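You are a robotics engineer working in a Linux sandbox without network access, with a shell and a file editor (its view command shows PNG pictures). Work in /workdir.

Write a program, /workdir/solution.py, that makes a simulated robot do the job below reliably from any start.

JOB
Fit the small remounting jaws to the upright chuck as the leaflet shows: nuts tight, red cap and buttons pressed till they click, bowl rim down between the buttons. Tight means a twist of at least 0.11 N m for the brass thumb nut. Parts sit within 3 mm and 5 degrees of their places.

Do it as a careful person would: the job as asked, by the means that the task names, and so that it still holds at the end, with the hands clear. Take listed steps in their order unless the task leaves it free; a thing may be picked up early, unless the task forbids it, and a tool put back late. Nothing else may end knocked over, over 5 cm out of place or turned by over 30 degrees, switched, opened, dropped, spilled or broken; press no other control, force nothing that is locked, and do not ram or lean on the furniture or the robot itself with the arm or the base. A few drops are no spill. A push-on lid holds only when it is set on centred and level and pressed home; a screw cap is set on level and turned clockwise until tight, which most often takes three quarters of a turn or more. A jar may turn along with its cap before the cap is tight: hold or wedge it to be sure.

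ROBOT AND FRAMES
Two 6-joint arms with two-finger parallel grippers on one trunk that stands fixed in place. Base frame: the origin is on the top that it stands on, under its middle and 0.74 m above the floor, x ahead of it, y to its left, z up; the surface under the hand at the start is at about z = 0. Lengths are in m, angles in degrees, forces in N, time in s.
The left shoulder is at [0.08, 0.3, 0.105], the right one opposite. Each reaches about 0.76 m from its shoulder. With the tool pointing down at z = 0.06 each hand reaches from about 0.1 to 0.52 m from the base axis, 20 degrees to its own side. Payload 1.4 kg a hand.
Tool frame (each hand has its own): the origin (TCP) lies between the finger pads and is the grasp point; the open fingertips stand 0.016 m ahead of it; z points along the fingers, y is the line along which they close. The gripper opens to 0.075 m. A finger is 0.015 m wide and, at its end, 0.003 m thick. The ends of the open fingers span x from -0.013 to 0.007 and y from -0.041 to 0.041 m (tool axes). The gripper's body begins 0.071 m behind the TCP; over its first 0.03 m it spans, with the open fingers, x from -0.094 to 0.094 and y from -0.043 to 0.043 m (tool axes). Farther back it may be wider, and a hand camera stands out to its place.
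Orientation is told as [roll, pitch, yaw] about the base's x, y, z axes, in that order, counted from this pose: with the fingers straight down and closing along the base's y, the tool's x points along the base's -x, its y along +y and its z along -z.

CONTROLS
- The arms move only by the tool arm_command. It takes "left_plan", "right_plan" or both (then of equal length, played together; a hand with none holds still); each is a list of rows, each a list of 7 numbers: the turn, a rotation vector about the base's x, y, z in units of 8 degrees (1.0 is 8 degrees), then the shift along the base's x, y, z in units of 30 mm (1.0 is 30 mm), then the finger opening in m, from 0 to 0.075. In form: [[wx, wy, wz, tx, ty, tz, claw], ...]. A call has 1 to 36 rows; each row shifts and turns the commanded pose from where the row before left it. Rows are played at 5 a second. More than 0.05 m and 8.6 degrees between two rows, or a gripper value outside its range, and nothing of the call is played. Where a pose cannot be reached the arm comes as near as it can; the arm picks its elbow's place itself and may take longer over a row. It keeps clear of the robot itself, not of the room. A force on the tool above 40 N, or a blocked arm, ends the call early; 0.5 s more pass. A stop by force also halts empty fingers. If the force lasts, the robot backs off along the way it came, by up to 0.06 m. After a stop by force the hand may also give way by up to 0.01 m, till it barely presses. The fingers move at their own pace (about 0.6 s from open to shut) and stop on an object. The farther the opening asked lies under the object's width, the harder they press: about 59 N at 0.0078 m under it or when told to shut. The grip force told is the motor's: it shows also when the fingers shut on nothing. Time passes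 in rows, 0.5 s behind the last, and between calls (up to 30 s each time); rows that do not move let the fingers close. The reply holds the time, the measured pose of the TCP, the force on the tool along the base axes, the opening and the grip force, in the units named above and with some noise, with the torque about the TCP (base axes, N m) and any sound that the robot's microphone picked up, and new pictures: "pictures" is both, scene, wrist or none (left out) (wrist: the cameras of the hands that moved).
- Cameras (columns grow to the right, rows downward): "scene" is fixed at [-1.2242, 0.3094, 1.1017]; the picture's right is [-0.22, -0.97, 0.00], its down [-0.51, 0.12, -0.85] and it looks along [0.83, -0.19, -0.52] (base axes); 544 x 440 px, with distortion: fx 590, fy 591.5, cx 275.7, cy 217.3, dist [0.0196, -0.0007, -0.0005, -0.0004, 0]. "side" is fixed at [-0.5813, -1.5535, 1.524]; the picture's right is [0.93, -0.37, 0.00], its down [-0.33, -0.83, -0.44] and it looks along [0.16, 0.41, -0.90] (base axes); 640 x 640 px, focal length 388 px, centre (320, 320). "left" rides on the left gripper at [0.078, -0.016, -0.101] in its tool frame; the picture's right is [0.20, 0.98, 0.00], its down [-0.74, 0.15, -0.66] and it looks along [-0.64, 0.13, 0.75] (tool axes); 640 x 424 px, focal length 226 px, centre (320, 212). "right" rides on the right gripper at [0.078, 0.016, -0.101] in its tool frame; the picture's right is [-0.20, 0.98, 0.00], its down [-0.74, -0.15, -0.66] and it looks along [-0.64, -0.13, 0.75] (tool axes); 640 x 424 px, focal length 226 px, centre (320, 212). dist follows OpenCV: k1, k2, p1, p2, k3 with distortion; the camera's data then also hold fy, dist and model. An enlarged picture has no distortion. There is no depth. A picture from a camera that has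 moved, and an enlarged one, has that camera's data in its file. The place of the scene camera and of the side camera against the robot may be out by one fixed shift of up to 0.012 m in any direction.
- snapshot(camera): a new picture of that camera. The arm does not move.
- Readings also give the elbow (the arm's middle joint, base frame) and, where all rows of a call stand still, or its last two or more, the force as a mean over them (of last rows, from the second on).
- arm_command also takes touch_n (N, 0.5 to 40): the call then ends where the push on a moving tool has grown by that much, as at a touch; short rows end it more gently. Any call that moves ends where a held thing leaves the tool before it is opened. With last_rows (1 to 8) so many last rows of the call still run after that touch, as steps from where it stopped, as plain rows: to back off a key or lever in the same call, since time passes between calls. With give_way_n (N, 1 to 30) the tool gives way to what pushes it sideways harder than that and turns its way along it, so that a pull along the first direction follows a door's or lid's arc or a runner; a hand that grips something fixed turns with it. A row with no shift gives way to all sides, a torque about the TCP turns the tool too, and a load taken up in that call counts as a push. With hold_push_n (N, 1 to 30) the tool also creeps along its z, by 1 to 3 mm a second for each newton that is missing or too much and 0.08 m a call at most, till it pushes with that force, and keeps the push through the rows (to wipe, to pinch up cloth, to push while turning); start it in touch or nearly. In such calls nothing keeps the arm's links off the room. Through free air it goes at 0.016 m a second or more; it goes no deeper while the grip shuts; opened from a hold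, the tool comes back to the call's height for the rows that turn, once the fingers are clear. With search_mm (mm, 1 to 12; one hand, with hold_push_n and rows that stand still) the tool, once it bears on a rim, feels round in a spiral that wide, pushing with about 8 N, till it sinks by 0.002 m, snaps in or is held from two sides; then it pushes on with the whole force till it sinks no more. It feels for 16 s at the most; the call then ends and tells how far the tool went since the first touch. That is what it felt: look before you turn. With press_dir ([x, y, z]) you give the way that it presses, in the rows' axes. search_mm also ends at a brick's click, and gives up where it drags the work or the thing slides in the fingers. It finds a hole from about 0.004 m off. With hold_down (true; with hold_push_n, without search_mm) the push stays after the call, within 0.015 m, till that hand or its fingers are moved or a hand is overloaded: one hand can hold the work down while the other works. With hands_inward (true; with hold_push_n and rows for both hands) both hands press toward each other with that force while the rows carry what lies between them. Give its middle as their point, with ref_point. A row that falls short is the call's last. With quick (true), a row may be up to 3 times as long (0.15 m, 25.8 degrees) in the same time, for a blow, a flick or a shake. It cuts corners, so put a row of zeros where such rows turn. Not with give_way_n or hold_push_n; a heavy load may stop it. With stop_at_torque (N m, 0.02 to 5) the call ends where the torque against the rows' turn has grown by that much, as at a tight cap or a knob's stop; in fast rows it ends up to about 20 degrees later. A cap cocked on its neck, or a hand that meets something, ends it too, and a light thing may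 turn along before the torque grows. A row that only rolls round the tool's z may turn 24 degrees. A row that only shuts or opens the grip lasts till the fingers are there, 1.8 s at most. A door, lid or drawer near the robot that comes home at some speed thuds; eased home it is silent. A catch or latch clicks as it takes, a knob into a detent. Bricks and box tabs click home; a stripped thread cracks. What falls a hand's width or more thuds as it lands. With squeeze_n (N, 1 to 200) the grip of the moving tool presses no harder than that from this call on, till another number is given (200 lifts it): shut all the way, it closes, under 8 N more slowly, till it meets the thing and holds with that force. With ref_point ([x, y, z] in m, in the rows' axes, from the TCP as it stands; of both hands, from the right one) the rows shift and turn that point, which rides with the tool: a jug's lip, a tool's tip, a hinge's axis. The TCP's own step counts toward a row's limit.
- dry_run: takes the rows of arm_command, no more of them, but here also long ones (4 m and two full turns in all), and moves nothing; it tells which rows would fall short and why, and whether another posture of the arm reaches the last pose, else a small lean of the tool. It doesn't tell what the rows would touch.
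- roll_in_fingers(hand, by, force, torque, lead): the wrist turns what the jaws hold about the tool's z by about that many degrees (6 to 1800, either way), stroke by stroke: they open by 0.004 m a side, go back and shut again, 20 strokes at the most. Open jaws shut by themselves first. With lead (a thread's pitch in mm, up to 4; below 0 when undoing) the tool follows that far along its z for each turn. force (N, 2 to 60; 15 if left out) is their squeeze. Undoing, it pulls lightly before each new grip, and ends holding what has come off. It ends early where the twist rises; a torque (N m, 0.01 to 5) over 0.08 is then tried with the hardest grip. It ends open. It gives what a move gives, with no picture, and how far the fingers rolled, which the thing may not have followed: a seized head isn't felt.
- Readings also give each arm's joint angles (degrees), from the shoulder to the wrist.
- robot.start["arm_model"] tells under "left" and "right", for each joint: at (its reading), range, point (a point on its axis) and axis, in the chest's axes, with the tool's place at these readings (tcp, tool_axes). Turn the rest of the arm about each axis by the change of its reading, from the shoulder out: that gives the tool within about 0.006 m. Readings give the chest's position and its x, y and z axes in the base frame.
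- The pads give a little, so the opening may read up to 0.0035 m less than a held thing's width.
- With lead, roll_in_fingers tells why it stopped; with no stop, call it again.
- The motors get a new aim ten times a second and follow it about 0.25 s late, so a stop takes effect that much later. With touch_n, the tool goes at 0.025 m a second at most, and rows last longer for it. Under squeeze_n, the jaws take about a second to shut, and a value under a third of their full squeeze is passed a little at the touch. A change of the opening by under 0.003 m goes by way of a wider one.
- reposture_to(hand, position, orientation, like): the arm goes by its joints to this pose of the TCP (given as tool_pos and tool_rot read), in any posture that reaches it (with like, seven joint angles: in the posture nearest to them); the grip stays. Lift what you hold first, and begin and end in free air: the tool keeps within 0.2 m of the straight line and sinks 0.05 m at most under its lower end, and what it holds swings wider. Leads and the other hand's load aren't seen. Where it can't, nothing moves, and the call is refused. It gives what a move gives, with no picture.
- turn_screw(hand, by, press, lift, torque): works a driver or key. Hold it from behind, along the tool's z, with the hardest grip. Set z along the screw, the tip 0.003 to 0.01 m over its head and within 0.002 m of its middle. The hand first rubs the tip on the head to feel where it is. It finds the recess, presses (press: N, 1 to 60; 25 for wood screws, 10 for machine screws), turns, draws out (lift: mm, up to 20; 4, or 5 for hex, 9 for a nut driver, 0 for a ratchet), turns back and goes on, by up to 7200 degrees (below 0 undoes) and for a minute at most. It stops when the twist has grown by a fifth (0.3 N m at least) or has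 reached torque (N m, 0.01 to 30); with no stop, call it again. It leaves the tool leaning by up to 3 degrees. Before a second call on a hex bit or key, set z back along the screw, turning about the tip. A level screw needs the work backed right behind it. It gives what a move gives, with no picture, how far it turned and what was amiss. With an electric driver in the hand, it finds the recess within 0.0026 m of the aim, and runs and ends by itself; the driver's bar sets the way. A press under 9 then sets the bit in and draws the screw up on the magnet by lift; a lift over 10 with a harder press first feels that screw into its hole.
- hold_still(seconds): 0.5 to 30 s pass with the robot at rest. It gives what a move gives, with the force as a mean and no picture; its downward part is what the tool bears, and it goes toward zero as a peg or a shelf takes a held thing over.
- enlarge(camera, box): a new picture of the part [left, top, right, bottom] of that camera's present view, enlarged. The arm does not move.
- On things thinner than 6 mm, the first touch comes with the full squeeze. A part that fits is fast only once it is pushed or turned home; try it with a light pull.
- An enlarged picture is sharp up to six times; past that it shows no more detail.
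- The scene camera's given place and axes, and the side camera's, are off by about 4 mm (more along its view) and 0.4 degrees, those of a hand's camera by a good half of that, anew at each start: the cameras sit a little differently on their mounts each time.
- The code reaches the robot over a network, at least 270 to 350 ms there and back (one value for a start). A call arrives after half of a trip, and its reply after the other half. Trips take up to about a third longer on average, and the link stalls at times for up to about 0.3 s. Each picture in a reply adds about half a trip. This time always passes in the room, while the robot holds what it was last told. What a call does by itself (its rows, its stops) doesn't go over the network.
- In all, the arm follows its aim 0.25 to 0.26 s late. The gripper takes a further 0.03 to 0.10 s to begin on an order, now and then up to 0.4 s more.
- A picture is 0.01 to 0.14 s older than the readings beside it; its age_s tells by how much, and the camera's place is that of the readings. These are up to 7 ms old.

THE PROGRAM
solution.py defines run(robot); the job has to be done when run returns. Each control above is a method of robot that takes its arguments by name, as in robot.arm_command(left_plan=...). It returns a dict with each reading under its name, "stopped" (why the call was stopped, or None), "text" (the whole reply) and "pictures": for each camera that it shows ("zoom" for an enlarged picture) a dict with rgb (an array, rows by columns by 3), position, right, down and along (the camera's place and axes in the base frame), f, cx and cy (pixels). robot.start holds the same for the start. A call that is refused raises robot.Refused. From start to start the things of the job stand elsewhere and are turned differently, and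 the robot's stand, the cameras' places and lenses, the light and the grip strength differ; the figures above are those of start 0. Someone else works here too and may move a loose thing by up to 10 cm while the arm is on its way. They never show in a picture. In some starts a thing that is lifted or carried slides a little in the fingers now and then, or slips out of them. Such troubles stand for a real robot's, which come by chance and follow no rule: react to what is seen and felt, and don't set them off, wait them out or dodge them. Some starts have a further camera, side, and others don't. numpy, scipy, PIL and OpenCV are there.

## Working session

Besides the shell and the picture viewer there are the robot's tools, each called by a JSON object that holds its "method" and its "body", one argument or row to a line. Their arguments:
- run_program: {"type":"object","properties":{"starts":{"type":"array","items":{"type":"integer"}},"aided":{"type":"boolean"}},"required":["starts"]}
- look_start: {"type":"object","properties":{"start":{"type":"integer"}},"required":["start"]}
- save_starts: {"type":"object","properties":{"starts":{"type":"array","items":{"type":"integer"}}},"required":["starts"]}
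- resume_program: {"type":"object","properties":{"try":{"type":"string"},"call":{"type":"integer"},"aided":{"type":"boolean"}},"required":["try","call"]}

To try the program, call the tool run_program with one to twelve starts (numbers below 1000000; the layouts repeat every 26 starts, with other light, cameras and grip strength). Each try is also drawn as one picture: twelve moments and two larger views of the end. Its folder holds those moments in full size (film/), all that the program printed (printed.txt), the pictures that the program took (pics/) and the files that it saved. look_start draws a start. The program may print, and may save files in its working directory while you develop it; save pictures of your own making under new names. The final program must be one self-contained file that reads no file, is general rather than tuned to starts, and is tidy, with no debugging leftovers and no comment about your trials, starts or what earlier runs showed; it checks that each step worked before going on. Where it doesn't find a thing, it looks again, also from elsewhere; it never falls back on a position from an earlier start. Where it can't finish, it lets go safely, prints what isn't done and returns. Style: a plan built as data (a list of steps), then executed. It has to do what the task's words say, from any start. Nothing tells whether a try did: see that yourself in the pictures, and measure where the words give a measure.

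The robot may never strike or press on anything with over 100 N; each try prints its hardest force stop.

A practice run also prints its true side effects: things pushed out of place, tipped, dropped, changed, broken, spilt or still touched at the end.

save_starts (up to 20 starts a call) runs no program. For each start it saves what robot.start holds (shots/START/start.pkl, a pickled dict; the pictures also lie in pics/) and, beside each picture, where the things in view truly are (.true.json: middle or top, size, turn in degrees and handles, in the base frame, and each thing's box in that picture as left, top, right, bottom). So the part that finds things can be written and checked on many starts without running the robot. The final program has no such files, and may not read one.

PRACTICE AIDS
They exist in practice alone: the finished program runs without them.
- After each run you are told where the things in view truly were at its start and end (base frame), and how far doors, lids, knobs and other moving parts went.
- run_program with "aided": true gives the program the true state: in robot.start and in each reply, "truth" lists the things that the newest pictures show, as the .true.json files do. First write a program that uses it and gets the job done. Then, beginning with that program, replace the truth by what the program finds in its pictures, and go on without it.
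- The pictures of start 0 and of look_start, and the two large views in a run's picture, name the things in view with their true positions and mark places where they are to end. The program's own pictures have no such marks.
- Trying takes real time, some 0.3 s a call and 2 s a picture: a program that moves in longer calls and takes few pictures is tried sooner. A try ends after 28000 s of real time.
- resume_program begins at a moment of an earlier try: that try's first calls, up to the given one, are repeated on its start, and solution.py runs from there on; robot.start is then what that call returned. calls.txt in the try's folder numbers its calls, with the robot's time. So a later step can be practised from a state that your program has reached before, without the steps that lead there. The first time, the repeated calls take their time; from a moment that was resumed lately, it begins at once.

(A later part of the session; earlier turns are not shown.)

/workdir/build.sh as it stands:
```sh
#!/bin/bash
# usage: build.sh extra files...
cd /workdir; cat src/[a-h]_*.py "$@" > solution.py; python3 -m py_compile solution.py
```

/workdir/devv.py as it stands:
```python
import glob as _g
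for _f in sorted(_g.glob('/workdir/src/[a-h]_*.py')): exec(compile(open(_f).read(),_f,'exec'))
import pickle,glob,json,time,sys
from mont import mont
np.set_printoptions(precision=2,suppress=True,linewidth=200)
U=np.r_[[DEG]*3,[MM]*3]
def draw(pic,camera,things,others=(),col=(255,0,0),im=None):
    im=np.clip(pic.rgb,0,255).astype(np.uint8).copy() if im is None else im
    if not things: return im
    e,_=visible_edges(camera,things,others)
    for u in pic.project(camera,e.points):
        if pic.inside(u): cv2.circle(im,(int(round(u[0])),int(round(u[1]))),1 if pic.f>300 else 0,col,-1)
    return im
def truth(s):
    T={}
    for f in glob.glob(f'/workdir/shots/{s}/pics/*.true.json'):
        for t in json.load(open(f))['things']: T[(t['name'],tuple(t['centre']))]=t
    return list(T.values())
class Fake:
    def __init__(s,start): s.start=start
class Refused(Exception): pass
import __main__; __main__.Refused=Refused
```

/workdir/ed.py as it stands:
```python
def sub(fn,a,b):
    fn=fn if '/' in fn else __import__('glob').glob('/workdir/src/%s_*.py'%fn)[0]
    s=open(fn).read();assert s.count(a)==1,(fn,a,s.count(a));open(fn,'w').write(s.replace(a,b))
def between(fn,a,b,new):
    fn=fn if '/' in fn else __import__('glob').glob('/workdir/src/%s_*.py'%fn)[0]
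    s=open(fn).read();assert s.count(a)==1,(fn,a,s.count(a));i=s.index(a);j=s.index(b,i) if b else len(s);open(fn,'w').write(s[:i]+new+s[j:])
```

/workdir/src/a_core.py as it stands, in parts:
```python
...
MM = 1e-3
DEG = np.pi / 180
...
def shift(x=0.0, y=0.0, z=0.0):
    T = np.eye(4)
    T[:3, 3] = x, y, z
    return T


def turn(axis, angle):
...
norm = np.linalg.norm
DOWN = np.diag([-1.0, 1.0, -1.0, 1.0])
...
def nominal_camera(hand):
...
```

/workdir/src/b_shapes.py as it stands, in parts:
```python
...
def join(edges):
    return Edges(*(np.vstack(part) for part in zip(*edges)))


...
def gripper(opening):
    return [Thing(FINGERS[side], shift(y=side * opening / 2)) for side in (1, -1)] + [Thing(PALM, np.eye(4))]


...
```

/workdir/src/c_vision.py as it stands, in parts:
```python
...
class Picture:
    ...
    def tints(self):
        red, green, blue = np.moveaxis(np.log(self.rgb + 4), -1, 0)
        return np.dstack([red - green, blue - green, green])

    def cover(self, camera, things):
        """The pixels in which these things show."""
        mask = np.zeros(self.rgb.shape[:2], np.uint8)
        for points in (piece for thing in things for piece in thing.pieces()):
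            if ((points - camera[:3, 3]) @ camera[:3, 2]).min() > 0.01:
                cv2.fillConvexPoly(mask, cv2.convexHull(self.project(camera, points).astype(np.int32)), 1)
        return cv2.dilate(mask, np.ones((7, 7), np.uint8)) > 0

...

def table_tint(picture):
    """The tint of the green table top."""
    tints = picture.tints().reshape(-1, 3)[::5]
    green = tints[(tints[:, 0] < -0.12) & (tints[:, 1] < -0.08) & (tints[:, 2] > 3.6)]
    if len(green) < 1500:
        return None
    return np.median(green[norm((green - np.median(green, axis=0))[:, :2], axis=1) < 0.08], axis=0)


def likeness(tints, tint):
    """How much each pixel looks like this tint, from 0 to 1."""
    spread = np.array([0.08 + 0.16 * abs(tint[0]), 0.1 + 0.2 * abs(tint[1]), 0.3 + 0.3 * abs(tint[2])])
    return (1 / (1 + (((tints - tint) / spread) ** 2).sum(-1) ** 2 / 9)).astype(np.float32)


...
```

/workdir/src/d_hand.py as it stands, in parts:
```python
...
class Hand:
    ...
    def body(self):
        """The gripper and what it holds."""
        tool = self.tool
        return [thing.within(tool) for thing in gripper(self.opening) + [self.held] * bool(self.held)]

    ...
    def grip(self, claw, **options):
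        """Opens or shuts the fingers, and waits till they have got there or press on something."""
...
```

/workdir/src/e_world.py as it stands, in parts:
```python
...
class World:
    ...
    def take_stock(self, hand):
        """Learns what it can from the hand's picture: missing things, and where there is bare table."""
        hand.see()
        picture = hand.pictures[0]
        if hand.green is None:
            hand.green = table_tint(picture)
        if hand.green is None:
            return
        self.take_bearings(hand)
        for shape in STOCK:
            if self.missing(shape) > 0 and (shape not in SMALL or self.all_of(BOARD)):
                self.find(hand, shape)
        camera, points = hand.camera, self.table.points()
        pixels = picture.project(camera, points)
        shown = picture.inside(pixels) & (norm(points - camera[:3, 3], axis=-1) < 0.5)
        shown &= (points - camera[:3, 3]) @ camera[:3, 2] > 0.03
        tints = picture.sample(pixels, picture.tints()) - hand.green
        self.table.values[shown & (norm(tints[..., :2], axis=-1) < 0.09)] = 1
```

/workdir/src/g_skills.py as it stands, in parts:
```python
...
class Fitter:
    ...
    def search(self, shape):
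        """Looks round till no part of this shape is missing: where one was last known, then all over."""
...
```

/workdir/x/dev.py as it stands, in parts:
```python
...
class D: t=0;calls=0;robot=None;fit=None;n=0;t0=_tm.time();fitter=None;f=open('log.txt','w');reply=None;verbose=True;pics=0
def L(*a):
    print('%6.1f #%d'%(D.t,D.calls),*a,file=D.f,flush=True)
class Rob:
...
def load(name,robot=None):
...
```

{"method": "run_program", "body": {
  "starts": [16,18,19,20,21,22,23,24,25,28,41,39]
}}

```text
start 16: the program ran to its end; ended at 1356 s after 720 calls; force stops 0; side effects: none; picture: runs/028_start16/film.png
truly, at the start (base frame, m): small plywood quarter middle [0.126, -0.01, 0.006], turned -118.0 degrees; small plywood quarter middle [0.482, 0.15, 0.006], turned -94.0 degrees; small plywood quarter middle [0.217, 0.269, 0.006], turned 176.0 degrees; small plywood quarter middle [0.47, 0.417, 0.006], turned -82.0 degrees; rough ash bowl middle [0.574, 0.625, 0.032], turned -101.0 degrees; red dust cap middle [0.343, 0.422, 0.023], turned -56.0 degrees; brass thumb nut middle [0.204, 0.553, 0.025], turned 145.0 degrees; black jaw button middle [0.248, 0.562, 0.021], turned -56.0 degrees; black jaw button middle [0.283, 0.585, 0.021], turned -56.0 degrees; brass thumb nut middle [0.237, 0.503, 0.025], turned -56.0 degrees; black jaw button middle [0.272, 0.527, 0.021], turned -56.0 degrees; brass thumb nut middle [0.261, 0.468, 0.025], turned -56.0 degrees; black jaw button middle [0.296, 0.492, 0.021], turned -56.0 degrees; brass thumb nut middle [0.284, 0.434, 0.025], turned -56.0 degrees; black jaw button middle [0.319, 0.457, 0.021], turned -56.0 degrees; maple wedge middle [0.363, -0.3, 0.012], turned -90.0 degrees
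truly, at the end (base frame, m): small plywood quarter middle [0.406, 0.24, 0.078], turned -90.0 degrees; small plywood quarter middle [0.348, 0.298, 0.078], turned 0.0 degrees; small plywood quarter middle [0.29, 0.24, 0.078], turned 90.0 degrees; small plywood quarter middle [0.348, 0.182, 0.078], turned 180.0 degrees; rough ash bowl middle [0.348, 0.239, 0.116], turned -146.0 degrees; red dust cap middle [0.348, 0.24, 0.069], turned -100.0 degrees; black jaw button middle [0.378, 0.166, 0.087], turned -139.0 degrees; black jaw button middle [0.379, 0.314, 0.087], turned -94.0 degrees; black jaw button middle [0.318, 0.314, 0.087], turned -94.0 degrees; black jaw button middle [0.317, 0.167, 0.087], turned -109.0 degrees
Trying again: the left hand doesn't get to its place
All steps are done.

start 18: the program ran to its end; ended at 1353 s after 781 calls; force stops 0; side effects: none; picture: runs/028_start18/film.png
truly, at the start (base frame, m): small plywood quarter middle [0.126, -0.099, 0.006], turned 95.0 degrees; small plywood quarter middle [0.321, -0.134, 0.006], turned -101.0 degrees; small plywood quarter middle [0.474, -0.165, 0.006], turned -89.0 degrees; small plywood quarter middle [0.496, 0.143, 0.006], turned -88.0 degrees; rough ash bowl middle [0.555, 0.428, 0.032], turned -114.0 degrees; black jaw button middle [0.31, 0.262, 0.021], turned -62.0 degrees; black jaw button middle [0.33, 0.224, 0.021], turned -62.0 degrees; padauk wedge middle [0.363, -0.415, 0.012], turned -90.0 degrees; button board middle [0.273, 0.242, 0.009], turned -62.0 degrees; maple wedge middle [0.293, -0.415, 0.012], turned -90.0 degrees; walnut floor disc middle [0.503, -0.45, 0.012], turned -90.0 degrees; maple wedge middle [0.363, -0.5, 0.012], turned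 -90.0 degrees; walnut wedge middle [0.293, -0.5, 0.012], turned -90.0 degrees; leaflet middle [0.648, 0.048, 0.133], turned -89.0 degrees
truly, at the end (base frame, m): small plywood quarter middle [0.29, 0.04, 0.078], turned 90.0 degrees; small plywood quarter middle [0.406, 0.04, 0.078], turned -89.0 degrees; small plywood quarter middle [0.348, -0.018, 0.078], turned -179.0 degrees; small plywood quarter middle [0.348, 0.098, 0.078], turned 0.0 degrees; rough ash bowl middle [0.347, 0.041, 0.116], turned 172.0 degrees; black jaw button middle [0.274, 0.009, 0.087], turned -173.0 degrees; black jaw button middle [0.378, 0.114, 0.087], turned -84.0 degrees; black jaw button middle [0.318, -0.034, 0.087], turned -145.0 degrees; black jaw button middle [0.421, 0.071, 0.087], turned -84.0 degrees
Trying again: the left hand doesn't get to its place
Trying again: the left hand doesn't get to its place
All steps are done.

start 19: the program ran to its end; ended at 1427 s after 782 calls; force stops 0; side effects: none; picture: runs/028_start19/film.png
truly, at the start (base frame, m): small plywood quarter middle [0.252, -0.322, 0.006], turned 23.0 degrees; small plywood quarter middle [0.388, -0.376, 0.006], turned -94.0 degrees; small plywood quarter middle [0.485, -0.353, 0.006], turned -90.0 degrees; small plywood quarter middle [0.17, 0.077, 0.006], turned 156.0 degrees; rough ash bowl middle [0.563, 0.222, 0.032], turned -80.0 degrees; red dust cap middle [0.361, 0.025, 0.023], turned -88.0 degrees; brass thumb nut middle [0.292, 0.202, 0.025], turned -1.0 degrees; black jaw button middle [0.354, 0.193, 0.021], turned -88.0 degrees; black jaw button middle [0.396, 0.195, 0.021], turned -88.0 degrees; brass thumb nut middle [0.314, 0.149, 0.025], turned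 -88.0 degrees; black jaw button middle [0.356, 0.151, 0.021], turned -88.0 degrees; black jaw button middle [0.398, 0.153, 0.021], turned -88.0 degrees; brass thumb nut middle [0.315, 0.107, 0.025], turned -88.0 degrees; black jaw button middle [0.357, 0.109, 0.021], turned -88.0 degrees; black jaw button middle [0.399, 0.111, 0.021], turned -88.0 degrees; brass thumb nut middle [0.302, 0.054, 0.025], turned -103.0 degrees
truly, at the end (base frame, m): small plywood quarter middle [0.348, -0.102, 0.078], turned 1.0 degrees; small plywood quarter middle [0.406, -0.16, 0.078], turned -90.0 degrees; small plywood quarter middle [0.29, -0.16, 0.078], turned 90.0 degrees; small plywood quarter middle [0.348, -0.218, 0.078], turned 180.0 degrees; rough ash bowl middle [0.348, -0.159, 0.116], turned -140.0 degrees; black jaw button middle [0.378, -0.086, 0.087], turned -141.0 degrees; black jaw button middle [0.317, -0.087, 0.087], turned -142.0 degrees; black jaw button middle [0.274, -0.191, 0.087], turned -172.0 degrees; black jaw button middle [0.422, -0.129, 0.087], turned -143.0 degrees; black jaw button middle [0.317, -0.233, 0.087], turned -112.0 degrees
Trying again: a button is not where it was
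Trying again: a button is not where it was
All steps are done.

start 20: the program ran to its end; ended at 259 s after 54 calls; force stops 0; side effects: none; picture: runs/028_start20/film.png
truly, at the start (base frame, m): small plywood quarter middle [0.165, -0.216, 0.006], turned 2.0 degrees; small plywood quarter middle [0.148, -0.405, 0.006], turned -10.0 degrees; small plywood quarter middle [0.355, -0.388, 0.006], turned 119.0 degrees; small plywood quarter middle [0.396, 0.132, 0.006], turned -91.0 degrees; rough ash bowl middle [0.572, 0.218, 0.032], turned -102.0 degrees; leaflet middle [0.643, -0.16, 0.133], turned -90.0 degrees; button board middle [0.239, 0.034, 0.009], turned -106.0 degrees; padauk wedge middle [0.363, -0.615, 0.012], turned -90.0 degrees; maple wedge middle [0.293, -0.615, 0.012], turned -90.0 degrees; walnut floor disc middle [0.503, -0.65, 0.012], turned -90.0 degrees; maple wedge middle [0.363, -0.7, 0.012], turned -90.0 degrees; walnut wedge middle [0.293, -0.7, 0.012], turned -90.0 degrees
truly, at the end (base frame, m): small plywood quarter middle [0.165, -0.216, 0.006], turned 2.0 degrees; small plywood quarter middle [0.148, -0.405, 0.006], turned -10.0 degrees; small plywood quarter middle [0.355, -0.388, 0.006], turned 119.0 degrees; small plywood quarter middle [0.396, 0.132, 0.006], turned -91.0 degrees; rough ash bowl middle [0.572, 0.218, 0.032], turned -102.0 degrees; red dust cap middle [0.216, -0.047, 0.023], turned -106.0 degrees; brass thumb nut middle [0.213, 0.142, 0.025], turned -41.0 degrees; black jaw button middle [0.262, 0.115, 0.021], turned -106.0 degrees; black jaw button middle [0.302, 0.103, 0.021], turned -106.0 degrees; brass thumb nut middle [0.21, 0.086, 0.025], turned -106.0 degrees;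 black jaw button middle [0.251, 0.074, 0.021], turned -106.0 degrees; black jaw button middle [0.291, 0.063, 0.021], turned -106.0 degrees; brass thumb nut middle [0.199, 0.046, 0.025], turned -106.0 degrees; black jaw button middle [0.239, 0.034, 0.021], turned -106.0 degrees; black jaw button middle [0.279, 0.023, 0.021], turned -106.0 degrees; brass thumb nut middle [0.187, 0.005, 0.025], turned -106.0 degrees
Gave up: a bowl is nowhere to be seen. Not done: find the chuck and all the parts; press the red cap into the bore; set the four quarters on their studs and pins; start the four thumb nuts on the studs; screw the nuts tight; press the eight buttons into the outermost holes; set the bowl rim down between the buttons

start 21: the program ran to its end; ended at 284 s after 161 calls; force stops 0; side effects: none; picture: runs/028_start21/film.png
truly, at the start (base frame, m): small plywood quarter middle [0.058, -0.167, 0.006], turned -168.0 degrees; small plywood quarter middle [0.312, -0.298, 0.006], turned -66.0 degrees; small plywood quarter middle [0.434, -0.295, 0.006], turned -96.0 degrees; small plywood quarter middle [0.426, 0.068, 0.006], turned -93.0 degrees; rough ash bowl middle [0.47, 0.304, 0.032], turned -55.0 degrees; red dust cap middle [0.257, 0.024, 0.023], turned -83.0 degrees; brass thumb nut middle [0.195, 0.186, 0.025], turned -83.0 degrees; black jaw button middle [0.237, 0.191, 0.021], turned -83.0 degrees; black jaw button middle [0.279, 0.196, 0.021], turned -83.0 degrees; brass thumb nut middle [0.2, 0.144, 0.025], turned -83.0 degrees; black jaw button middle [0.242, 0.149, 0.021], turned -83.0 degrees; black jaw button middle [0.284, 0.154, 0.021], turned -83.0 degrees; brass thumb nut middle [0.205, 0.103, 0.025], turned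 -83.0 degrees; black jaw button middle [0.247, 0.108, 0.021], turned -83.0 degrees; black jaw button middle [0.289, 0.113, 0.021], turned -83.0 degrees; brass thumb nut middle [0.21, 0.061, 0.025], turned -83.0 degrees
truly, at the end (base frame, m): small plywood quarter middle [0.058, -0.167, 0.006], turned -168.0 degrees; small plywood quarter middle [0.298, -0.052, 0.078], turned 0.0 degrees; small plywood quarter middle [0.24, -0.11, 0.078], turned 90.0 degrees; small plywood quarter middle [0.356, -0.11, 0.078], turned -90.0 degrees; rough ash bowl middle [0.47, 0.304, 0.032], turned -55.0 degrees; red dust cap middle [0.298, -0.11, 0.069], turned -82.0 degrees; brass thumb nut middle [0.195, 0.186, 0.025], turned -83.0 degrees; black jaw button middle [0.237, 0.191, 0.021], turned -83.0 degrees; black jaw button middle [0.279, 0.196, 0.021], turned -83.0 degrees; brass thumb nut middle [0.2, 0.144, 0.025], turned -83.0 degrees; black jaw button middle [0.242, 0.149, 0.021], turned -83.0 degrees; black jaw button middle [0.284, 0.154, 0.021], turned -83.0 degrees; brass thumb nut middle [0.205, 0.103, 0.025], turned -83.0 degrees; black jaw button middle [0.247, 0.108, 0.021], turned -83.0 degrees; black jaw button middle [0.289, 0.113, 0.021], turned -83.0 degrees; brass thumb nut middle [0.21, 0.061, 0.025], turned -83.0 degrees
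Trying again: the right hand can't get there
Trying again: the right hand can't get there
Trying again: the right hand can't get there
Trying again: the right hand can't get there
Trying again: the right hand can't get there
Trying again: the right hand can't get there
Trying again: the right hand can't get there
Trying again: the right hand can't get there
Trying again: the right hand can't get there
Trying again: the right hand can't get there
Trying again: the left hand can't get there
Trying again: the right hand can't get there
Trying again: the right hand can't get there
Trying again: the right hand can't get there
Trying again: the left hand can't get there
Trying again: the right hand can't get there
Gave up: the right hand can't get there. Not done: set the four quarters on their studs and pins; start the four thumb nuts on the studs; screw the nuts tight; press the eight buttons into the outermost holes; set the bowl rim down between the buttons

start 22: the program ran to its end; ended at 1414 s after 777 calls; force stops 1, the hardest at 40 N; side effects: none; picture: runs/028_start22/film.png
truly, at the start (base frame, m): small plywood quarter middle [0.301, -0.333, 0.006], turned -71.0 degrees; small plywood quarter middle [0.463, 0.034, 0.006], turned -88.0 degrees; small plywood quarter middle [0.455, -0.302, 0.006], turned -68.0 degrees; small plywood quarter middle [0.204, -0.095, 0.006], turned -91.0 degrees; rough ash bowl middle [0.575, 0.294, 0.032], turned 44.0 degrees; red dust cap middle [0.252, 0.122, 0.023], turned -122.0 degrees; brass thumb nut middle [0.305, 0.287, 0.025], turned -122.0 degrees; black jaw button middle [0.341, 0.264, 0.021], turned -122.0 degrees; black jaw button middle [0.376, 0.242, 0.021], turned -122.0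 degrees; black jaw button middle [0.318, 0.229, 0.021], turned -122.0 degrees; black jaw button middle [0.354, 0.206, 0.021], turned -122.0 degrees; black jaw button middle [0.332, 0.171, 0.021], turned -122.0 degrees; button board middle [0.296, 0.193, 0.009], turned -122.0 degrees; padauk wedge middle [0.363, -0.515, 0.012], turned -90.0 degrees; maple wedge middle [0.293, -0.515, 0.012], turned -90.0 degrees; walnut floor disc middle [0.503, -0.55, 0.012], turned -90.0 degrees
truly, at the end (base frame, m): small plywood quarter middle [0.29, -0.06, 0.078], turned 90.0 degrees; small plywood quarter middle [0.406, -0.06, 0.078], turned -89.0 degrees; small plywood quarter middle [0.348, -0.002, 0.078], turned 1.0 degrees; small plywood quarter middle [0.348, -0.118, 0.078], turned 180.0 degrees; rough ash bowl middle [0.346, -0.058, 0.116], turned 15.0 degrees; red dust cap middle [0.348, -0.06, 0.069], turned -152.0 degrees; black jaw button middle [0.317, -0.134, 0.087], turned -173.0 degrees; black jaw button middle [0.422, -0.029, 0.087], turned -158.0 degrees; black jaw button middle [0.274, -0.091, 0.087], turned 171.0 degrees; black jaw button middle [0.378, 0.014, 0.087], turned -174.0 degrees; black jaw button middle [0.422, -0.09, 0.087], turned -159.0 degrees; black jaw button middle [0.379, -0.134, 0.087], turned -144.0 degrees
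Trying again: the left hand stopped: stopped in row 4 (left hand): the force on the tool passed its limit at 40 N (the readings are from after the stop); the commanded pose is now the measured one
Trying again: a nut doesn't hold in its place
Trying again: a nut doesn't hold in its place
Trying again: the left hand doesn't get to its place
All steps are done.

start 23: the program ran to its end; ended at 1594 s after 934 calls; force stops 0; side effects: none; picture: runs/028_start23/film.png
truly, at the start (base frame, m): small plywood quarter middle [0.183, -0.215, 0.006], turned -128.0 degrees; small plywood quarter middle [0.391, -0.198, 0.006], turned -74.0 degrees; small plywood quarter middle [0.147, -0.007, 0.006], turned 132.0 degrees; small plywood quarter middle [0.479, 0.174, 0.006], turned -95.0 degrees; rough ash bowl middle [0.523, 0.446, 0.032], turned -98.0 degrees; red dust cap middle [0.275, 0.201, 0.023], turned -99.0 degrees; black jaw button middle [0.302, 0.367, 0.021], turned -99.0 degrees; black jaw button middle [0.344, 0.36, 0.021], turned -99.0 degrees; black jaw button middle [0.295, 0.326, 0.021], turned -99.0 degrees; black jaw button middle [0.337, 0.319, 0.021], turned -99.0 degrees; black jaw button middle [0.33, 0.277, 0.021], turned -99.0 degrees; black jaw button middle [0.323, 0.236, 0.021], turned -99.0 degrees; button board middle [0.289, 0.284, 0.009], turned -99.0 degrees; padauk wedge middle [0.363, -0.415, 0.012], turned -90.0 degrees; maple wedge middle [0.293, -0.415, 0.012], turned -90.0 degrees; walnut floor disc middle [0.503, -0.45, 0.012], turned -90.0 degrees
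truly, at the end (base frame, m): small plywood quarter middle [0.406, 0.04, 0.078], turned -89.0 degrees; small plywood quarter middle [0.348, -0.018, 0.078], turned -179.0 degrees; small plywood quarter middle [0.29, 0.04, 0.078], turned 90.0 degrees; small plywood quarter middle [0.348, 0.098, 0.078], turned 0.0 degrees; rough ash bowl middle [0.347, 0.041, 0.116], turned -173.0 degrees; red dust cap middle [0.348, 0.04, 0.069], turned -128.0 degrees; black jaw button middle [0.421, 0.071, 0.087], turned -151.0 degrees; black jaw button middle [0.378, 0.114, 0.087], turned -137.0 degrees; black jaw button middle [0.318, -0.034, 0.087], turned -151.0 degrees; black jaw button middle [0.317, 0.114, 0.087], turned -91.0 degrees; black jaw button middle [0.274, 0.01, 0.087], turned 179.0 degrees; black jaw button middle [0.379, -0.034, 0.087], turned -135.0 degrees
Trying again: the left hand doesn't get to its place
All steps are done.

start 24: the program ran to its end; ended at 1361 s after 723 calls; force stops 0; side effects: none; picture: runs/028_start24/film.png
truly, at the start (base frame, m): small plywood quarter middle [0.323, -0.331, 0.006], turned 119.0 degrees; small plywood quarter middle [0.469, -0.233, 0.006], turned -90.0 degrees; small plywood quarter middle [0.472, 0.007, 0.006], turned -98.0 degrees; rough ash bowl middle [0.593, 0.212, 0.032], turned -83.0 degrees; black jaw button middle [0.366, 0.096, 0.021], turned -64.0 degrees; button board middle [0.31, 0.115, 0.009], turned -64.0 degrees; leaflet middle [0.643, -0.16, 0.133], turned -90.0 degrees; padauk wedge middle [0.363, -0.615, 0.012], turned -90.0 degrees; maple wedge middle [0.293, -0.615, 0.012], turned -90.0 degrees; walnut floor disc middle [0.503, -0.65, 0.012], turned -90.0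 degrees; maple wedge middle [0.363, -0.7, 0.012], turned -90.0 degrees; walnut wedge middle [0.293, -0.7, 0.012], turned -90.0 degrees
truly, at the end (base frame, m): small plywood quarter middle [0.29, -0.16, 0.078], turned 90.0 degrees; small plywood quarter middle [0.348, -0.218, 0.078], turned 180.0 degrees; small plywood quarter middle [0.348, -0.102, 0.078], turned 0.0 degrees; small plywood quarter middle [0.406, -0.16, 0.078], turned -90.0 degrees; rough ash bowl middle [0.349, -0.16, 0.116], turned -143.0 degrees; black jaw button middle [0.378, -0.086, 0.087], turned -87.0 degrees; black jaw button middle [0.317, -0.234, 0.087], turned -116.0 degrees; black jaw button middle [0.274, -0.191, 0.087], turned -86.0 degrees; black jaw button middle [0.422, -0.129, 0.087], turned -86.0 degrees
All steps are done.

start 25: the program ran to its end; ended at 1394 s after 736 calls; force stops 0; side effects: none; picture: runs/028_start25/film.png
truly, at the start (base frame, m): small plywood quarter middle [0.487, -0.06, 0.006], turned -96.0 degrees; small plywood quarter middle [0.292, -0.267, 0.006], turned -85.0 degrees; small plywood quarter middle [0.43, -0.424, 0.006], turned 50.0 degrees; small plywood quarter middle [0.488, 0.101, 0.006], turned -93.0 degrees; rough ash bowl middle [0.584, 0.283, 0.032], turned -37.0 degrees; brass thumb nut middle [0.312, 0.24, 0.025], turned -112.0 degrees; black jaw button middle [0.35, 0.224, 0.021], turned -112.0 degrees; black jaw button middle [0.389, 0.208, 0.021], turned -112.0 degrees; black jaw button middle [0.335, 0.185, 0.021], turned -112.0 degrees; black jaw button middle [0.373, 0.169, 0.021], turned -112.0 degrees; black jaw button middle [0.358, 0.13, 0.021], turned -112.0 degrees; button board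 middle [0.319, 0.146, 0.009], turned -112.0 degrees; padauk wedge middle [0.363, -0.565, 0.012], turned -90.0 degrees; leaflet middle [0.643, -0.11, 0.133], turned -90.0 degrees; maple wedge middle [0.293, -0.565, 0.012], turned -90.0 degrees; walnut floor disc middle [0.503, -0.6, 0.012], turned -90.0 degrees
truly, at the end (base frame, m): small plywood quarter middle [0.406, -0.11, 0.078], turned -89.0 degrees; small plywood quarter middle [0.348, -0.168, 0.078], turned 180.0 degrees; small plywood quarter middle [0.29, -0.11, 0.078], turned 90.0 degrees; small plywood quarter middle [0.348, -0.052, 0.078], turned 0.0 degrees; rough ash bowl middle [0.347, -0.109, 0.116], turned -96.0 degrees; black jaw button middle [0.274, -0.141, 0.087], turned -163.0 degrees; black jaw button middle [0.379, -0.036, 0.087], turned -149.0 degrees; black jaw button middle [0.421, -0.079, 0.087], turned -133.0 degrees; black jaw button middle [0.317, -0.184, 0.087], turned -148.0 degrees
All steps are done.

start 28: the program ran to its end; ended at 1319 s after 693 calls; force stops 0; side effects: none; picture: runs/028_start28/film.png
truly, at the start (base frame, m): small plywood quarter middle [0.206, -0.359, 0.006], turned -135.0 degrees; small plywood quarter middle [0.36, -0.408, 0.006], turned -87.0 degrees; small plywood quarter middle [0.451, -0.36, 0.006], turned -90.0 degrees; small plywood quarter middle [0.432, -0.072, 0.006], turned -78.0 degrees; rough ash bowl middle [0.469, 0.211, 0.032], turned -54.0 degrees; leaflet middle [0.597, -0.13, 0.133], turned -89.0 degrees; button board middle [0.231, 0.051, 0.009], turned -67.0 degrees; padauk wedge middle [0.313, -0.615, 0.012], turned -90.0 degrees; maple wedge middle [0.243, -0.615, 0.012], turned -90.0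 degrees; walnut floor disc middle [0.453, -0.65, 0.012], turned -90.0 degrees; maple wedge middle [0.313, -0.7, 0.012], turned -90.0 degrees; walnut wedge middle [0.243, -0.7, 0.012], turned -90.0 degrees
truly, at the end (base frame, m): small plywood quarter middle [0.356, -0.16, 0.078], turned -90.0 degrees; small plywood quarter middle [0.24, -0.16, 0.078], turned 90.0 degrees; small plywood quarter middle [0.298, -0.102, 0.078], turned 0.0 degrees; small plywood quarter middle [0.298, -0.218, 0.078], turned -180.0 degrees; rough ash bowl middle [0.297, -0.159, 0.116], turned -97.0 degrees; black jaw button middle [0.372, -0.129, 0.087], turned -119.0 degrees; black jaw button middle [0.224, -0.191, 0.087], turned -44.0 degrees; black jaw button middle [0.329, -0.086, 0.087], turned -87.0 degrees; black jaw button middle [0.268, -0.233, 0.087], turned -104.0 degrees
All steps are done.

start 41: the program ran to its end; ended at 1403 s after 745 calls; force stops 0; side effects: none; picture: runs/028_start41/film.png
truly, at the start (base frame, m): small plywood quarter middle [0.159, -0.399, 0.006], turned -175.0 degrees; small plywood quarter middle [0.315, -0.351, 0.006], turned 118.0 degrees; small plywood quarter middle [0.469, -0.36, 0.006], turned -84.0 degrees; small plywood quarter middle [0.428, 0.055, 0.006], turned -82.0 degrees; rough ash bowl middle [0.541, 0.245, 0.032], turned -96.0 degrees; red dust cap middle [0.297, 0.046, 0.023], turned -79.0 degrees; brass thumb nut middle [0.223, 0.202, 0.025], turned -79.0 degrees; black jaw button middle [0.264, 0.211, 0.021], turned -79.0 degrees; black jaw button middle [0.305, 0.219, 0.021], turned -79.0 degrees; brass thumb nut middle [0.231, 0.161, 0.025], turned -79.0 degrees; black jaw button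 middle [0.272, 0.169, 0.021], turned -79.0 degrees; black jaw button middle [0.313, 0.178, 0.021], turned -79.0 degrees; brass thumb nut middle [0.239, 0.12, 0.025], turned -79.0 degrees; black jaw button middle [0.28, 0.128, 0.021], turned -79.0 degrees; black jaw button middle [0.322, 0.137, 0.021], turned -79.0 degrees; brass thumb nut middle [0.248, 0.079, 0.025], turned -79.0 degrees
truly, at the end (base frame, m): small plywood quarter middle [0.29, -0.16, 0.078], turned 90.0 degrees; small plywood quarter middle [0.348, -0.218, 0.078], turned -180.0 degrees; small plywood quarter middle [0.348, -0.102, 0.078], turned 0.0 degrees; small plywood quarter middle [0.406, -0.16, 0.078], turned -89.0 degrees; rough ash bowl middle [0.349, -0.161, 0.116], turned -141.0 degrees; black jaw button middle [0.317, -0.086, 0.087], turned -115.0 degrees; black jaw button middle [0.422, -0.129, 0.087], turned -117.0 degrees; black jaw button middle [0.379, -0.086, 0.087], turned -101.0 degrees; black jaw button middle [0.317, -0.234, 0.087], turned -132.0 degrees; black jaw button middle [0.274, -0.19, 0.087], turned -116.0 degrees
All steps are done.

start 39: the program ran to its end; ended at 1394 s after 736 calls; force stops 0; side effects: none; picture: runs/028_start39/film.png
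truly, at the start (base frame, m): small plywood quarter middle [0.299, -0.244, 0.006], turned -96.0 degrees; small plywood quarter middle [0.401, -0.26, 0.006], turned -90.0 degrees; small plywood quarter middle [0.368, 0.193, 0.006], turned -87.0 degrees; rough ash bowl middle [0.504, 0.3, 0.032], turned -96.0 degrees; button board middle [0.231, 0.189, 0.009], turned -85.0 degrees; leaflet middle [0.543, -0.06, 0.133], turned -90.0 degrees; walnut floor disc middle [0.403, -0.55, 0.012], turned -90.0 degrees; padauk wedge middle [0.263, -0.515, 0.012], turned -90.0 degrees; maple wedge middle [0.193, -0.515, 0.012], turned -90.0 degrees; maple wedge middle [0.263, -0.6, 0.012], turned -90.0 degrees; walnut wedge middle [0.193, -0.6, 0.012], turned -90.0 degrees
truly, at the end (base frame, m): small plywood quarter middle [0.248, -0.118, 0.078], turned 180.0 degrees; small plywood quarter middle [0.306, -0.06, 0.078], turned -90.0 degrees; small plywood quarter middle [0.19, -0.06, 0.078], turned 90.0 degrees; small plywood quarter middle [0.248, -0.002, 0.078], turned 0.0 degrees; rough ash bowl middle [0.248, -0.061, 0.116], turned -157.0 degrees; black jaw button middle [0.278, 0.014, 0.087], turned -169.0 degrees; black jaw button middle [0.174, -0.09, 0.087], turned -169.0 degrees; black jaw button middle [0.322, -0.029, 0.087], turned -79.0 degrees; black jaw button middle [0.322, -0.09, 0.087], turned -124.0 degrees; black jaw button middle [0.217, -0.134, 0.087], turned -94.0 degrees
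Trying again: the left hand can't get there
Trying again: the left hand can't get there
Trying again: the left hand can't get there
Trying again: the left hand can't get there
Trying again: the left hand can't get there
Trying again: the left hand can't get there
Trying again: the left hand can't get there
Trying again: the left hand can't get there
Trying again: the left hand can't get there
Trying again: the left hand can't get there
Trying again: the left hand can't get there
Trying again: a button is not where it was
All steps are done.
```

```bash
cd /workdir; cat mont.py; ls runs/028_start20/pics | grep png | tr '\n' ' '; grep -E "found (bowl|board|chuck|quarter)" runs/028_start20/log.txt | cut -c1-120; cat runs/028_start20/pics/000_left.json | head -c 900
```

```text
import sys,numpy as np,cv2
from PIL import Image
def mont(files,out,cols=2,sc=1.0,label=True,crop=None):
    ims=[]
    for f in files:
        im=np.array(Image.open(f).convert('RGB')) if isinstance(f,str) else f.copy()
        if crop: im=im[crop[1]:crop[3],crop[0]:crop[2]]
        if sc!=1: im=cv2.resize(im,None,fx=sc,fy=sc,interpolation=cv2.INTER_AREA if sc<1 else cv2.INTER_CUBIC)
        im=np.ascontiguousarray(im)
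        if label and isinstance(f,str): cv2.putText(im,f.split('/')[-1][:-4],(3,14),0,0.5,(255,255,0),1)
        ims.append(im)
    h=max(i.shape[0] for i in ims);w=max(i.shape[1] for i in ims)
    rows=(len(ims)+cols-1)//cols
    S=np.zeros((rows*h,cols*w,3),np.uint8)
    for k,i in enumerate(ims): S[k//cols*h:k//cols*h+i.shape[0],k%cols*w:k%cols*w+i.shape[1]]=i
    Image.fromarray(S).save(out)
if __name__=='__main__':
    mont(sys.argv[4:],sys.argv[1],int(sys.argv[2]),float(sys.argv[3]))
000_left.png 000_right.png 000_scene.png 000_side.png 001_zoom.png 002_zoom.png 005_left.png 006_left.png 008_left.png 009_left.png 012_right.png 014_right.png 016_right.png 018_right.png 021_left.png 025_right.png 027_right.png 030_left.png 031_left.png 035_right.png 036_right.png 039_left.png 042_right.png 044_right.png 047_left.png 050_right.png 051_right.png 054_left.png 057_right.png 060_left.png 063_right.png 065_right.png 066_right.png 069_left.png 070_left.png 071_left.png 073_left.png 075_right.png 077_right.png 078_right.png 079_right.png    0.0 #2   found quarter [ 351. -389.    6.] q0.82 n149 [-0.43 -1.2  -6.13  0.49  5.33 -1.11]
  36.5 #9   found quarter [ 142. -405.    6.] q0.88 n161 [-0.12  0.03 -3.63 -5.95  2.41 -0.1 ]
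  43.2 #10   found quarter [ 158. -214.    6.] q0.91 n166 [ 0.12  0.21 -3.99  3.14  3.16  0.6 ]
  43.2 #10   found quarter [382. 135.   6.] q0.99 n138 [ 0.57 -0.33 11.41 -9.63 10.73  5.25]
  43.2 #10   found chuck [ 339. -158.   50.] q0.74 n193 [ 0.35  0.43  0.07  2.89 -0.93 -1.15]
  50.7 #11   found board [228.  34.   9.] q0.96 n113 [-0.01  0.13 -5.4  14.18  3.91  1.11]
{"position": [0.3204, 0.2798, 0.2154], "right": [-0.2037, 0.9789, -0.0133], "down": [0.7406, 0.1629, 0.6519], "along": [0.6404, 0.1229, -0.7582], "f": 226.5, "cx": 320.0, "cy": 212.0, "age_s": 0.097}
```

```bash
cd /workdir; P=runs/028_start20/pics; python3 mont.py v/a.png 3 0.7 $P/000_left.png $P/005_left.png $P/006_left.png $P/008_left.png $P/021_left.png $P/030_left.png $P/031_left.png $P/039_left.png $P/047_left.png
```

```text
(no output)
```

View /workdir/v/a.png

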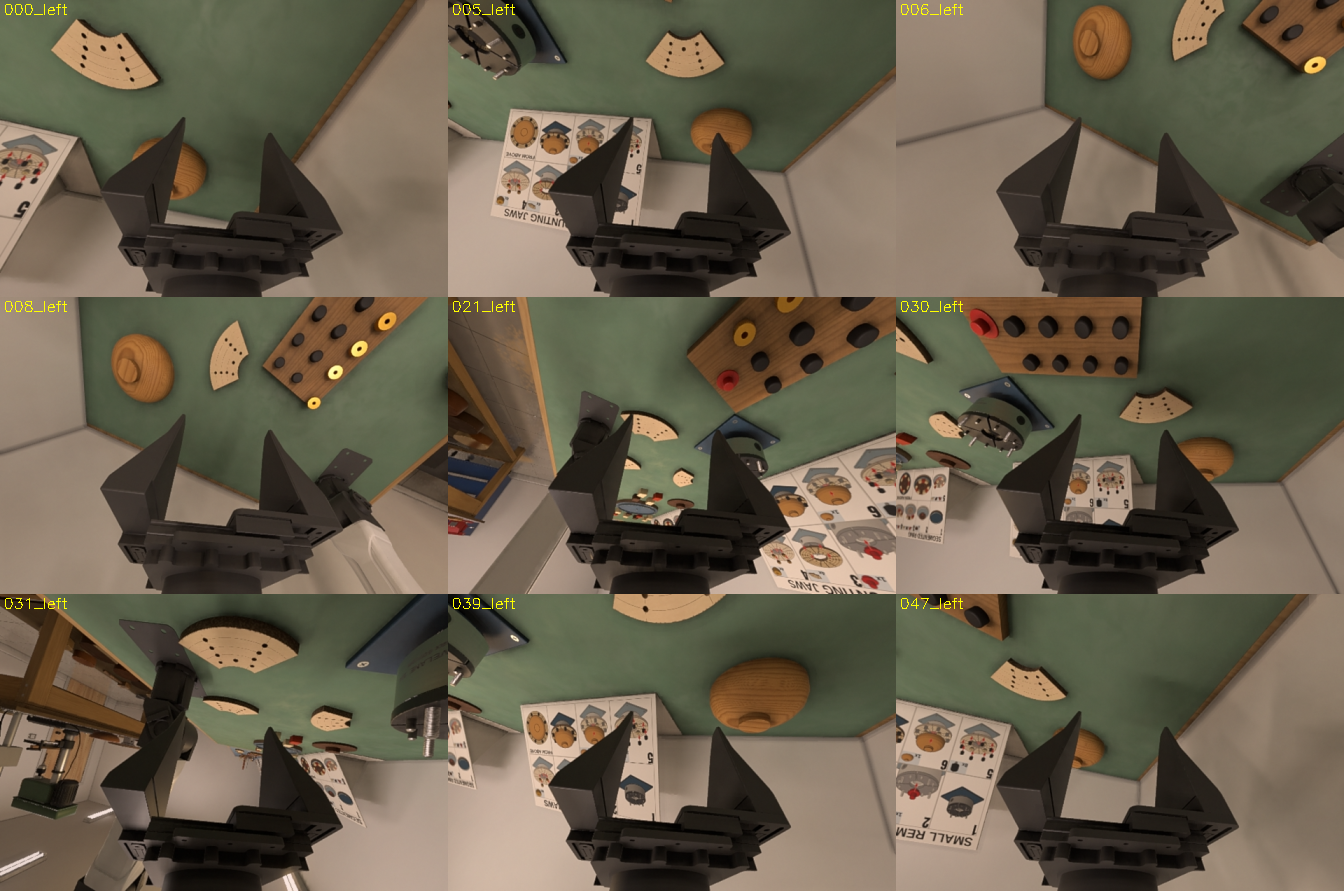

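```bash
cd /workdir; cat > t11.py <<'E'
from devv import *
from PIL import Image
rows=[]
for fn in sorted(glob.glob('shots/*/pics/000_left.png')+glob.glob('shots/*/pics/000_right.png')+glob.glob('runs/028_start[234][189]/pics/000_[lr]*t.png')):
    d=json.load(open(fn[:-3]+'json'));d['rgb']=np.array(Image.open(fn).convert('RGB'));p=Picture(d)
    name='left' if 'left' in fn else 'right'
    m=p.cover(nominal_camera(name),gripper(.075)[:2]);m=cv2.erode(m.astype(np.uint8),np.ones((21,21),np.uint8))>0
    T=p.tints();f=np.median(T[m],0);g=table_tint(p)
    t=T.reshape(-1,3)[::5];s=t[(t[:,0]-f[0]<-.15)&(t[:,1]-f[1]<-.08)&(t[:,2]>3.6)]
    rows.append(np.r_[f,np.median(s,0),np.median(s,0)-f,len(s)/1000,g if g is not None else [np.nan]*3])
    if g is None or abs(g-np.median(s,0)).max()>.03: print(fn,rows[-1])
R=np.array(rows);print(np.nanmin(R,0),np.nanmax(R,0),np.nanstd(R,0),sep='\n')
E
python3 t11.py
```

```text
shots/20/pics/000_left.png [ 0.15 -0.15  3.74 -0.08 -0.28  4.61 -0.23 -0.12  0.87 20.59   nan   nan   nan]
[-0.1  -0.18  3.57 -0.3  -0.29  4.44 -0.23 -0.15  0.7  14.06 -0.3  -0.3   4.44]
[ 0.15  0.03  4.41 -0.08 -0.1   5.17 -0.19 -0.11  1.07 25.34 -0.13 -0.1   5.16]
[0.04 0.04 0.17 0.04 0.04 0.17 0.01 0.01 0.1  2.38 0.04 0.04 0.17]
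```

```bash
cd /workdir; python3 - <<'E'
from ed import *
between('c','def table_tint','def likeness','''def table_tint(picture, fingers):
    """The tint of the green table top, which is told from the grey in these pixels of the fingers."""
    tints = picture.tints()
    grey = np.median(tints[ndimage.binary_erosion(fingers, iterations=10)], axis=0)
    green = tints[np.all((tints - grey) * [-1, -1, 1] > [0.14, 0.07, 0], axis=-1)]
    if len(green) < 7500:
        return None
    return np.median(green[norm((green - np.median(green, axis=0))[:, :2], axis=1) < 0.08], axis=0)


''')
sub('e','hand.green = table_tint(picture)','hand.green = table_tint(picture, picture.cover(hand.camera, hand.body()[:2]))')
E
grep -E "PICK|would fall" runs/028_start21/log.txt | tail -34 | sed -e 's/hand would fall short//' -e 's/real [0-9]*//' -e 's/no clear posture reaches the last pose from here/NOPOST/' -e 's/degrees about the base axes//' -e "s/the arm would meet the robot's body/BODY/" | cut -c8-200; python3 mont.py v/a.png 1 1.0 shots/21/pics/000_scene.png
```

```text
#111 PICK right quarter [  62. -164.    6.] tilt 12 q [ 89. -31.  60. -33. -10. -74.] 
#112    << ["right : row 16, 17, 18 (row 16: BODY; short by 0.007 m and 0.0 degrees; NOPOST)"]
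#114 PICK right quarter [  62. -164.    6.] tilt 5 q [ 90. -31.  61. -30.  -3. -98.] 
#115    << ["right : row 19, 20, 21 (row 19: BODY; short by 0.012 m and 1.0 degrees; NOPOST)"]
#117 PICK right quarter [  62. -164.    6.] tilt 12 q [ 80. -29.  60. -40.  -7. -43.] 
#118    << ["right : row 15, 16 (row 15: BODY; short by 0.014 m and 0.0 degrees; NOPOST; it does with the tool turned by [-18.0, 24.0, 1.0] )"]
#120 PICK right quarter [  62. -164.    6.] tilt 20 q [100. -31.  61. -31. -18. -85.] 
#121    << ["right : row 17, 18, 19 (row 17: BODY; short by 0.015 m and 2.0 degrees; NOPOST)"]
#123 PICK right quarter [  62. -164.    6.] tilt -5 q [ 69. -13.  52. -36.   5. -32.] 
#124    << ["right : row 15, 16 (row 15: BODY; short by 0.017 m and 0.0 degrees; another posture of the arm reaches the last pose)"]
#126 PICK right quarter [  62. -164.    6.] tilt 5 q [ 80. -29.  60. -34.  -3. -66.] 
#127    << ["right : row 16, 17, 18 (row 16: BODY; short by 0.007 m and 0.0 degrees; NOPOST)"]
#129 PICK right quarter [  62. -164.    6.] tilt -15 q [128. -10.  53. -33.  -8.  44.] 
#130    << ["right : row 17, 18, 19 (row 17: BODY; short by 0.008 m and 1.0 degrees; NOPOST)"]
#132 PICK right quarter [  62. -164.    6.] tilt 12 q [ 100.  -29.   59.  -27.  -10. -108.] 
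#133    << ["right : row 19, 20, 21 (row 19: BODY; short by 0.015 m and 3.0 degrees; NOPOST)"]
#135 PICK right quarter [  62. -164.    6.] tilt 27 q [ 97. -39.  65. -39. -22. -58.] 
#136    << ["right : row 16, 17 (row 16: BODY; short by 0.016 m and 0.0 degrees; NOPOST)"]
#138 PICK right quarter [  62. -164.    6.] tilt 27 q [109. -29.  60. -28. -25. -96.] 
#139    << ["right : row 18, 19, 20 (row 18: BODY; short by 0.018 m and 2.0 degrees; NOPOST)"]
#141 PICK left quarter [  62. -164.    6.] tilt 27 q [-97.  46. -26. -20.  25.  90.] 
#143    << ["left : row 29, 30, 31 (row 29: BODY; short by 0.005 m and 1.0 degrees; NOPOST)"]
#145 PICK right quarter [  62. -164.    6.] tilt -5 q [ 69. -22.  58. -34.   6. -55.] 
#146    << ["right : row 26, 27, 28 (row 26: BODY; short by 0.006 m and 0.0 degrees; NOPOST)"]
#148 PICK right quarter [  62. -164.    6.] tilt 34 q [ 118.  -24.   59.  -25.  -31. -107.] 
#149    << ['right : row 22, 24, 33, 34 (row 22: joint 4 at its end (1 is at the shoulder); short by 0.01 m and 2.0 degrees; NOPOST)']
#151 PICK right quarter [  62. -164.    6.] tilt -5 q [ 76. -31.  63. -32.   7. -84.] 
#152    << ["right : row 29, 30, 31 (row 29: BODY; short by 0.013 m and 1.0 degrees; NOPOST)"]
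#154 PICK left quarter [  62. -164.    6.] tilt 41 q [-102.   48.  -26.  -18.   39.   96.] 
#155    << ["left : row 30, 31, 32 (row 30: BODY; short by 0.005 m and 1.0 degrees; NOPOST)"]
#157 PICK right quarter [  62. -164.    6.] tilt 34 q [107. -40.  66. -38. -31. -67.] 
#158    << ["right : row 26, 27 (row 26: BODY; short by 0.015 m and 0.0 degrees; NOPOST)"]
#160 PICK right quarter [  62. -164.    6.] tilt 5 q [ 75. -23.  57. -39.  -1. -38.] 
#161    << ["right : row 26 (row 26: BODY; short by 0.029 m and 0.0 degrees; NOPOST; it does with the tool turned by [-9.0, 12.0, 0.0] )"]
```

View /workdir/v/a.png

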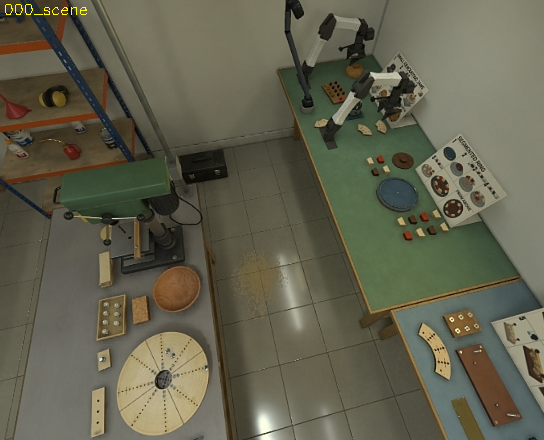

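```bash
cd /workdir; cat > x/e6.py <<'E'
def run(robot):
    R=Rob(robot);f=D.fitter=Fitter(R);w=f.world;Lh,Rh=w.hands
    Lh.grip(0)
    def probe(h,poses):
        t=robot.dry_run(**{h.name+'_plan':h.rows(poses)})['text']
        m=_re.search(r'would fall short: row ([\d, ]+) \(row \d+: (.*?);',t)
        return ([int(v) for v in m[1].split(',')],m[2]) if m else ([],'')
    t=robot.dry_run(left_plan=[[0,0,0,0,0,0,0]])['text'];L(t)
    for z in (20,40,60,100,140,200):
        out=[]
        for x in range(-60,241,20):
            O=turn(2,-90*DEG)@turn(1,-45*DEG)@DOWN
            ys=np.arange(-80,-280,-6)
            poses=[shift(.35,0,.2)@turn(2,-45*DEG)@turn(1,-30*DEG)@DOWN,shift(.2,-.08,z*MM+.05)@O]+[shift(x*MM,y*MM,z*MM)@O for y in ys]
            rows,why=probe(Lh,poses)
            ok=[y for i,y in enumerate(ys) if i+3 not in rows]
            out.append('%d:%s%s'%(x,(max(ok),min(ok)) if ok else None,why[:5]))
        L('z',z,' '.join(out).replace('np.int64','').replace('((','(').replace('), (',',').replace('))',')'))
E
./build.sh x/dev.py x/e6.py; P=runs/028_start21/pics; ls $P | grep right.png | head -12 | tr '\n' ' '; python3 mont.py v/a.png 2 1 $(ls $P/*right.png | sed -n 2,5p)
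```

```text
000_right.png 014_right.png 015_right.png 017_right.png 019_right.png 022_right.png 028_right.png 033_right.png 036_right.png 038_right.png 040_right.png 043_right.png 
```

{"method": "run_program", "body": {
  "starts": [21]
}}

```text
start 21: the program ran to its end; ended at 35 s after 98 calls; force stops 0; side effects: none; picture: runs/029_start21/film.png
truly, at the start (base frame, m): small plywood quarter middle [0.058, -0.167, 0.006], turned -168.0 degrees; small plywood quarter middle [0.312, -0.298, 0.006], turned -66.0 degrees; small plywood quarter middle [0.434, -0.295, 0.006], turned -96.0 degrees; small plywood quarter middle [0.426, 0.068, 0.006], turned -93.0 degrees; rough ash bowl middle [0.47, 0.304, 0.032], turned -55.0 degrees; red dust cap middle [0.257, 0.024, 0.023], turned -83.0 degrees; brass thumb nut middle [0.195, 0.186, 0.025], turned -83.0 degrees; black jaw button middle [0.237, 0.191, 0.021], turned -83.0 degrees; black jaw button middle [0.279, 0.196, 0.021], turned -83.0 degrees; brass thumb nut middle [0.2, 0.144, 0.025], turned -83.0 degrees; black jaw button middle [0.242, 0.149, 0.021], turned -83.0 degrees; black jaw button middle [0.284, 0.154, 0.021], turned -83.0 degrees; brass thumb nut middle [0.205, 0.103, 0.025], turned -83.0 degrees; black jaw button middle [0.247, 0.108, 0.021], turned -83.0 degrees; black jaw button middle [0.289, 0.113, 0.021], turned -83.0 degrees; brass thumb nut middle [0.21, 0.061, 0.025], turned -83.0 degrees
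truly, at the end (base frame, m): small plywood quarter middle [0.058, -0.167, 0.006], turned -168.0 degrees; small plywood quarter middle [0.312, -0.298, 0.006], turned -66.0 degrees; small plywood quarter middle [0.434, -0.295, 0.006], turned -96.0 degrees; small plywood quarter middle [0.426, 0.068, 0.006], turned -93.0 degrees; rough ash bowl middle [0.47, 0.304, 0.032], turned -55.0 degrees; red dust cap middle [0.257, 0.024, 0.023], turned -83.0 degrees; brass thumb nut middle [0.195, 0.186, 0.025], turned -83.0 degrees; black jaw button middle [0.237, 0.191, 0.021], turned -83.0 degrees; black jaw button middle [0.279, 0.196, 0.021], turned -83.0 degrees; brass thumb nut middle [0.2, 0.144, 0.025], turned -83.0 degrees; black jaw button middle [0.242, 0.149, 0.021], turned -83.0 degrees; black jaw button middle [0.284, 0.154, 0.021], turned -83.0 degrees; brass thumb nut middle [0.205, 0.103, 0.025], turned -83.0 degrees; black jaw button middle [0.247, 0.108, 0.021], turned -83.0 degrees; black jaw button middle [0.289, 0.113, 0.021], turned -83.0 degrees; brass thumb nut middle [0.21, 0.061, 0.025], turned -83.0 degrees
```

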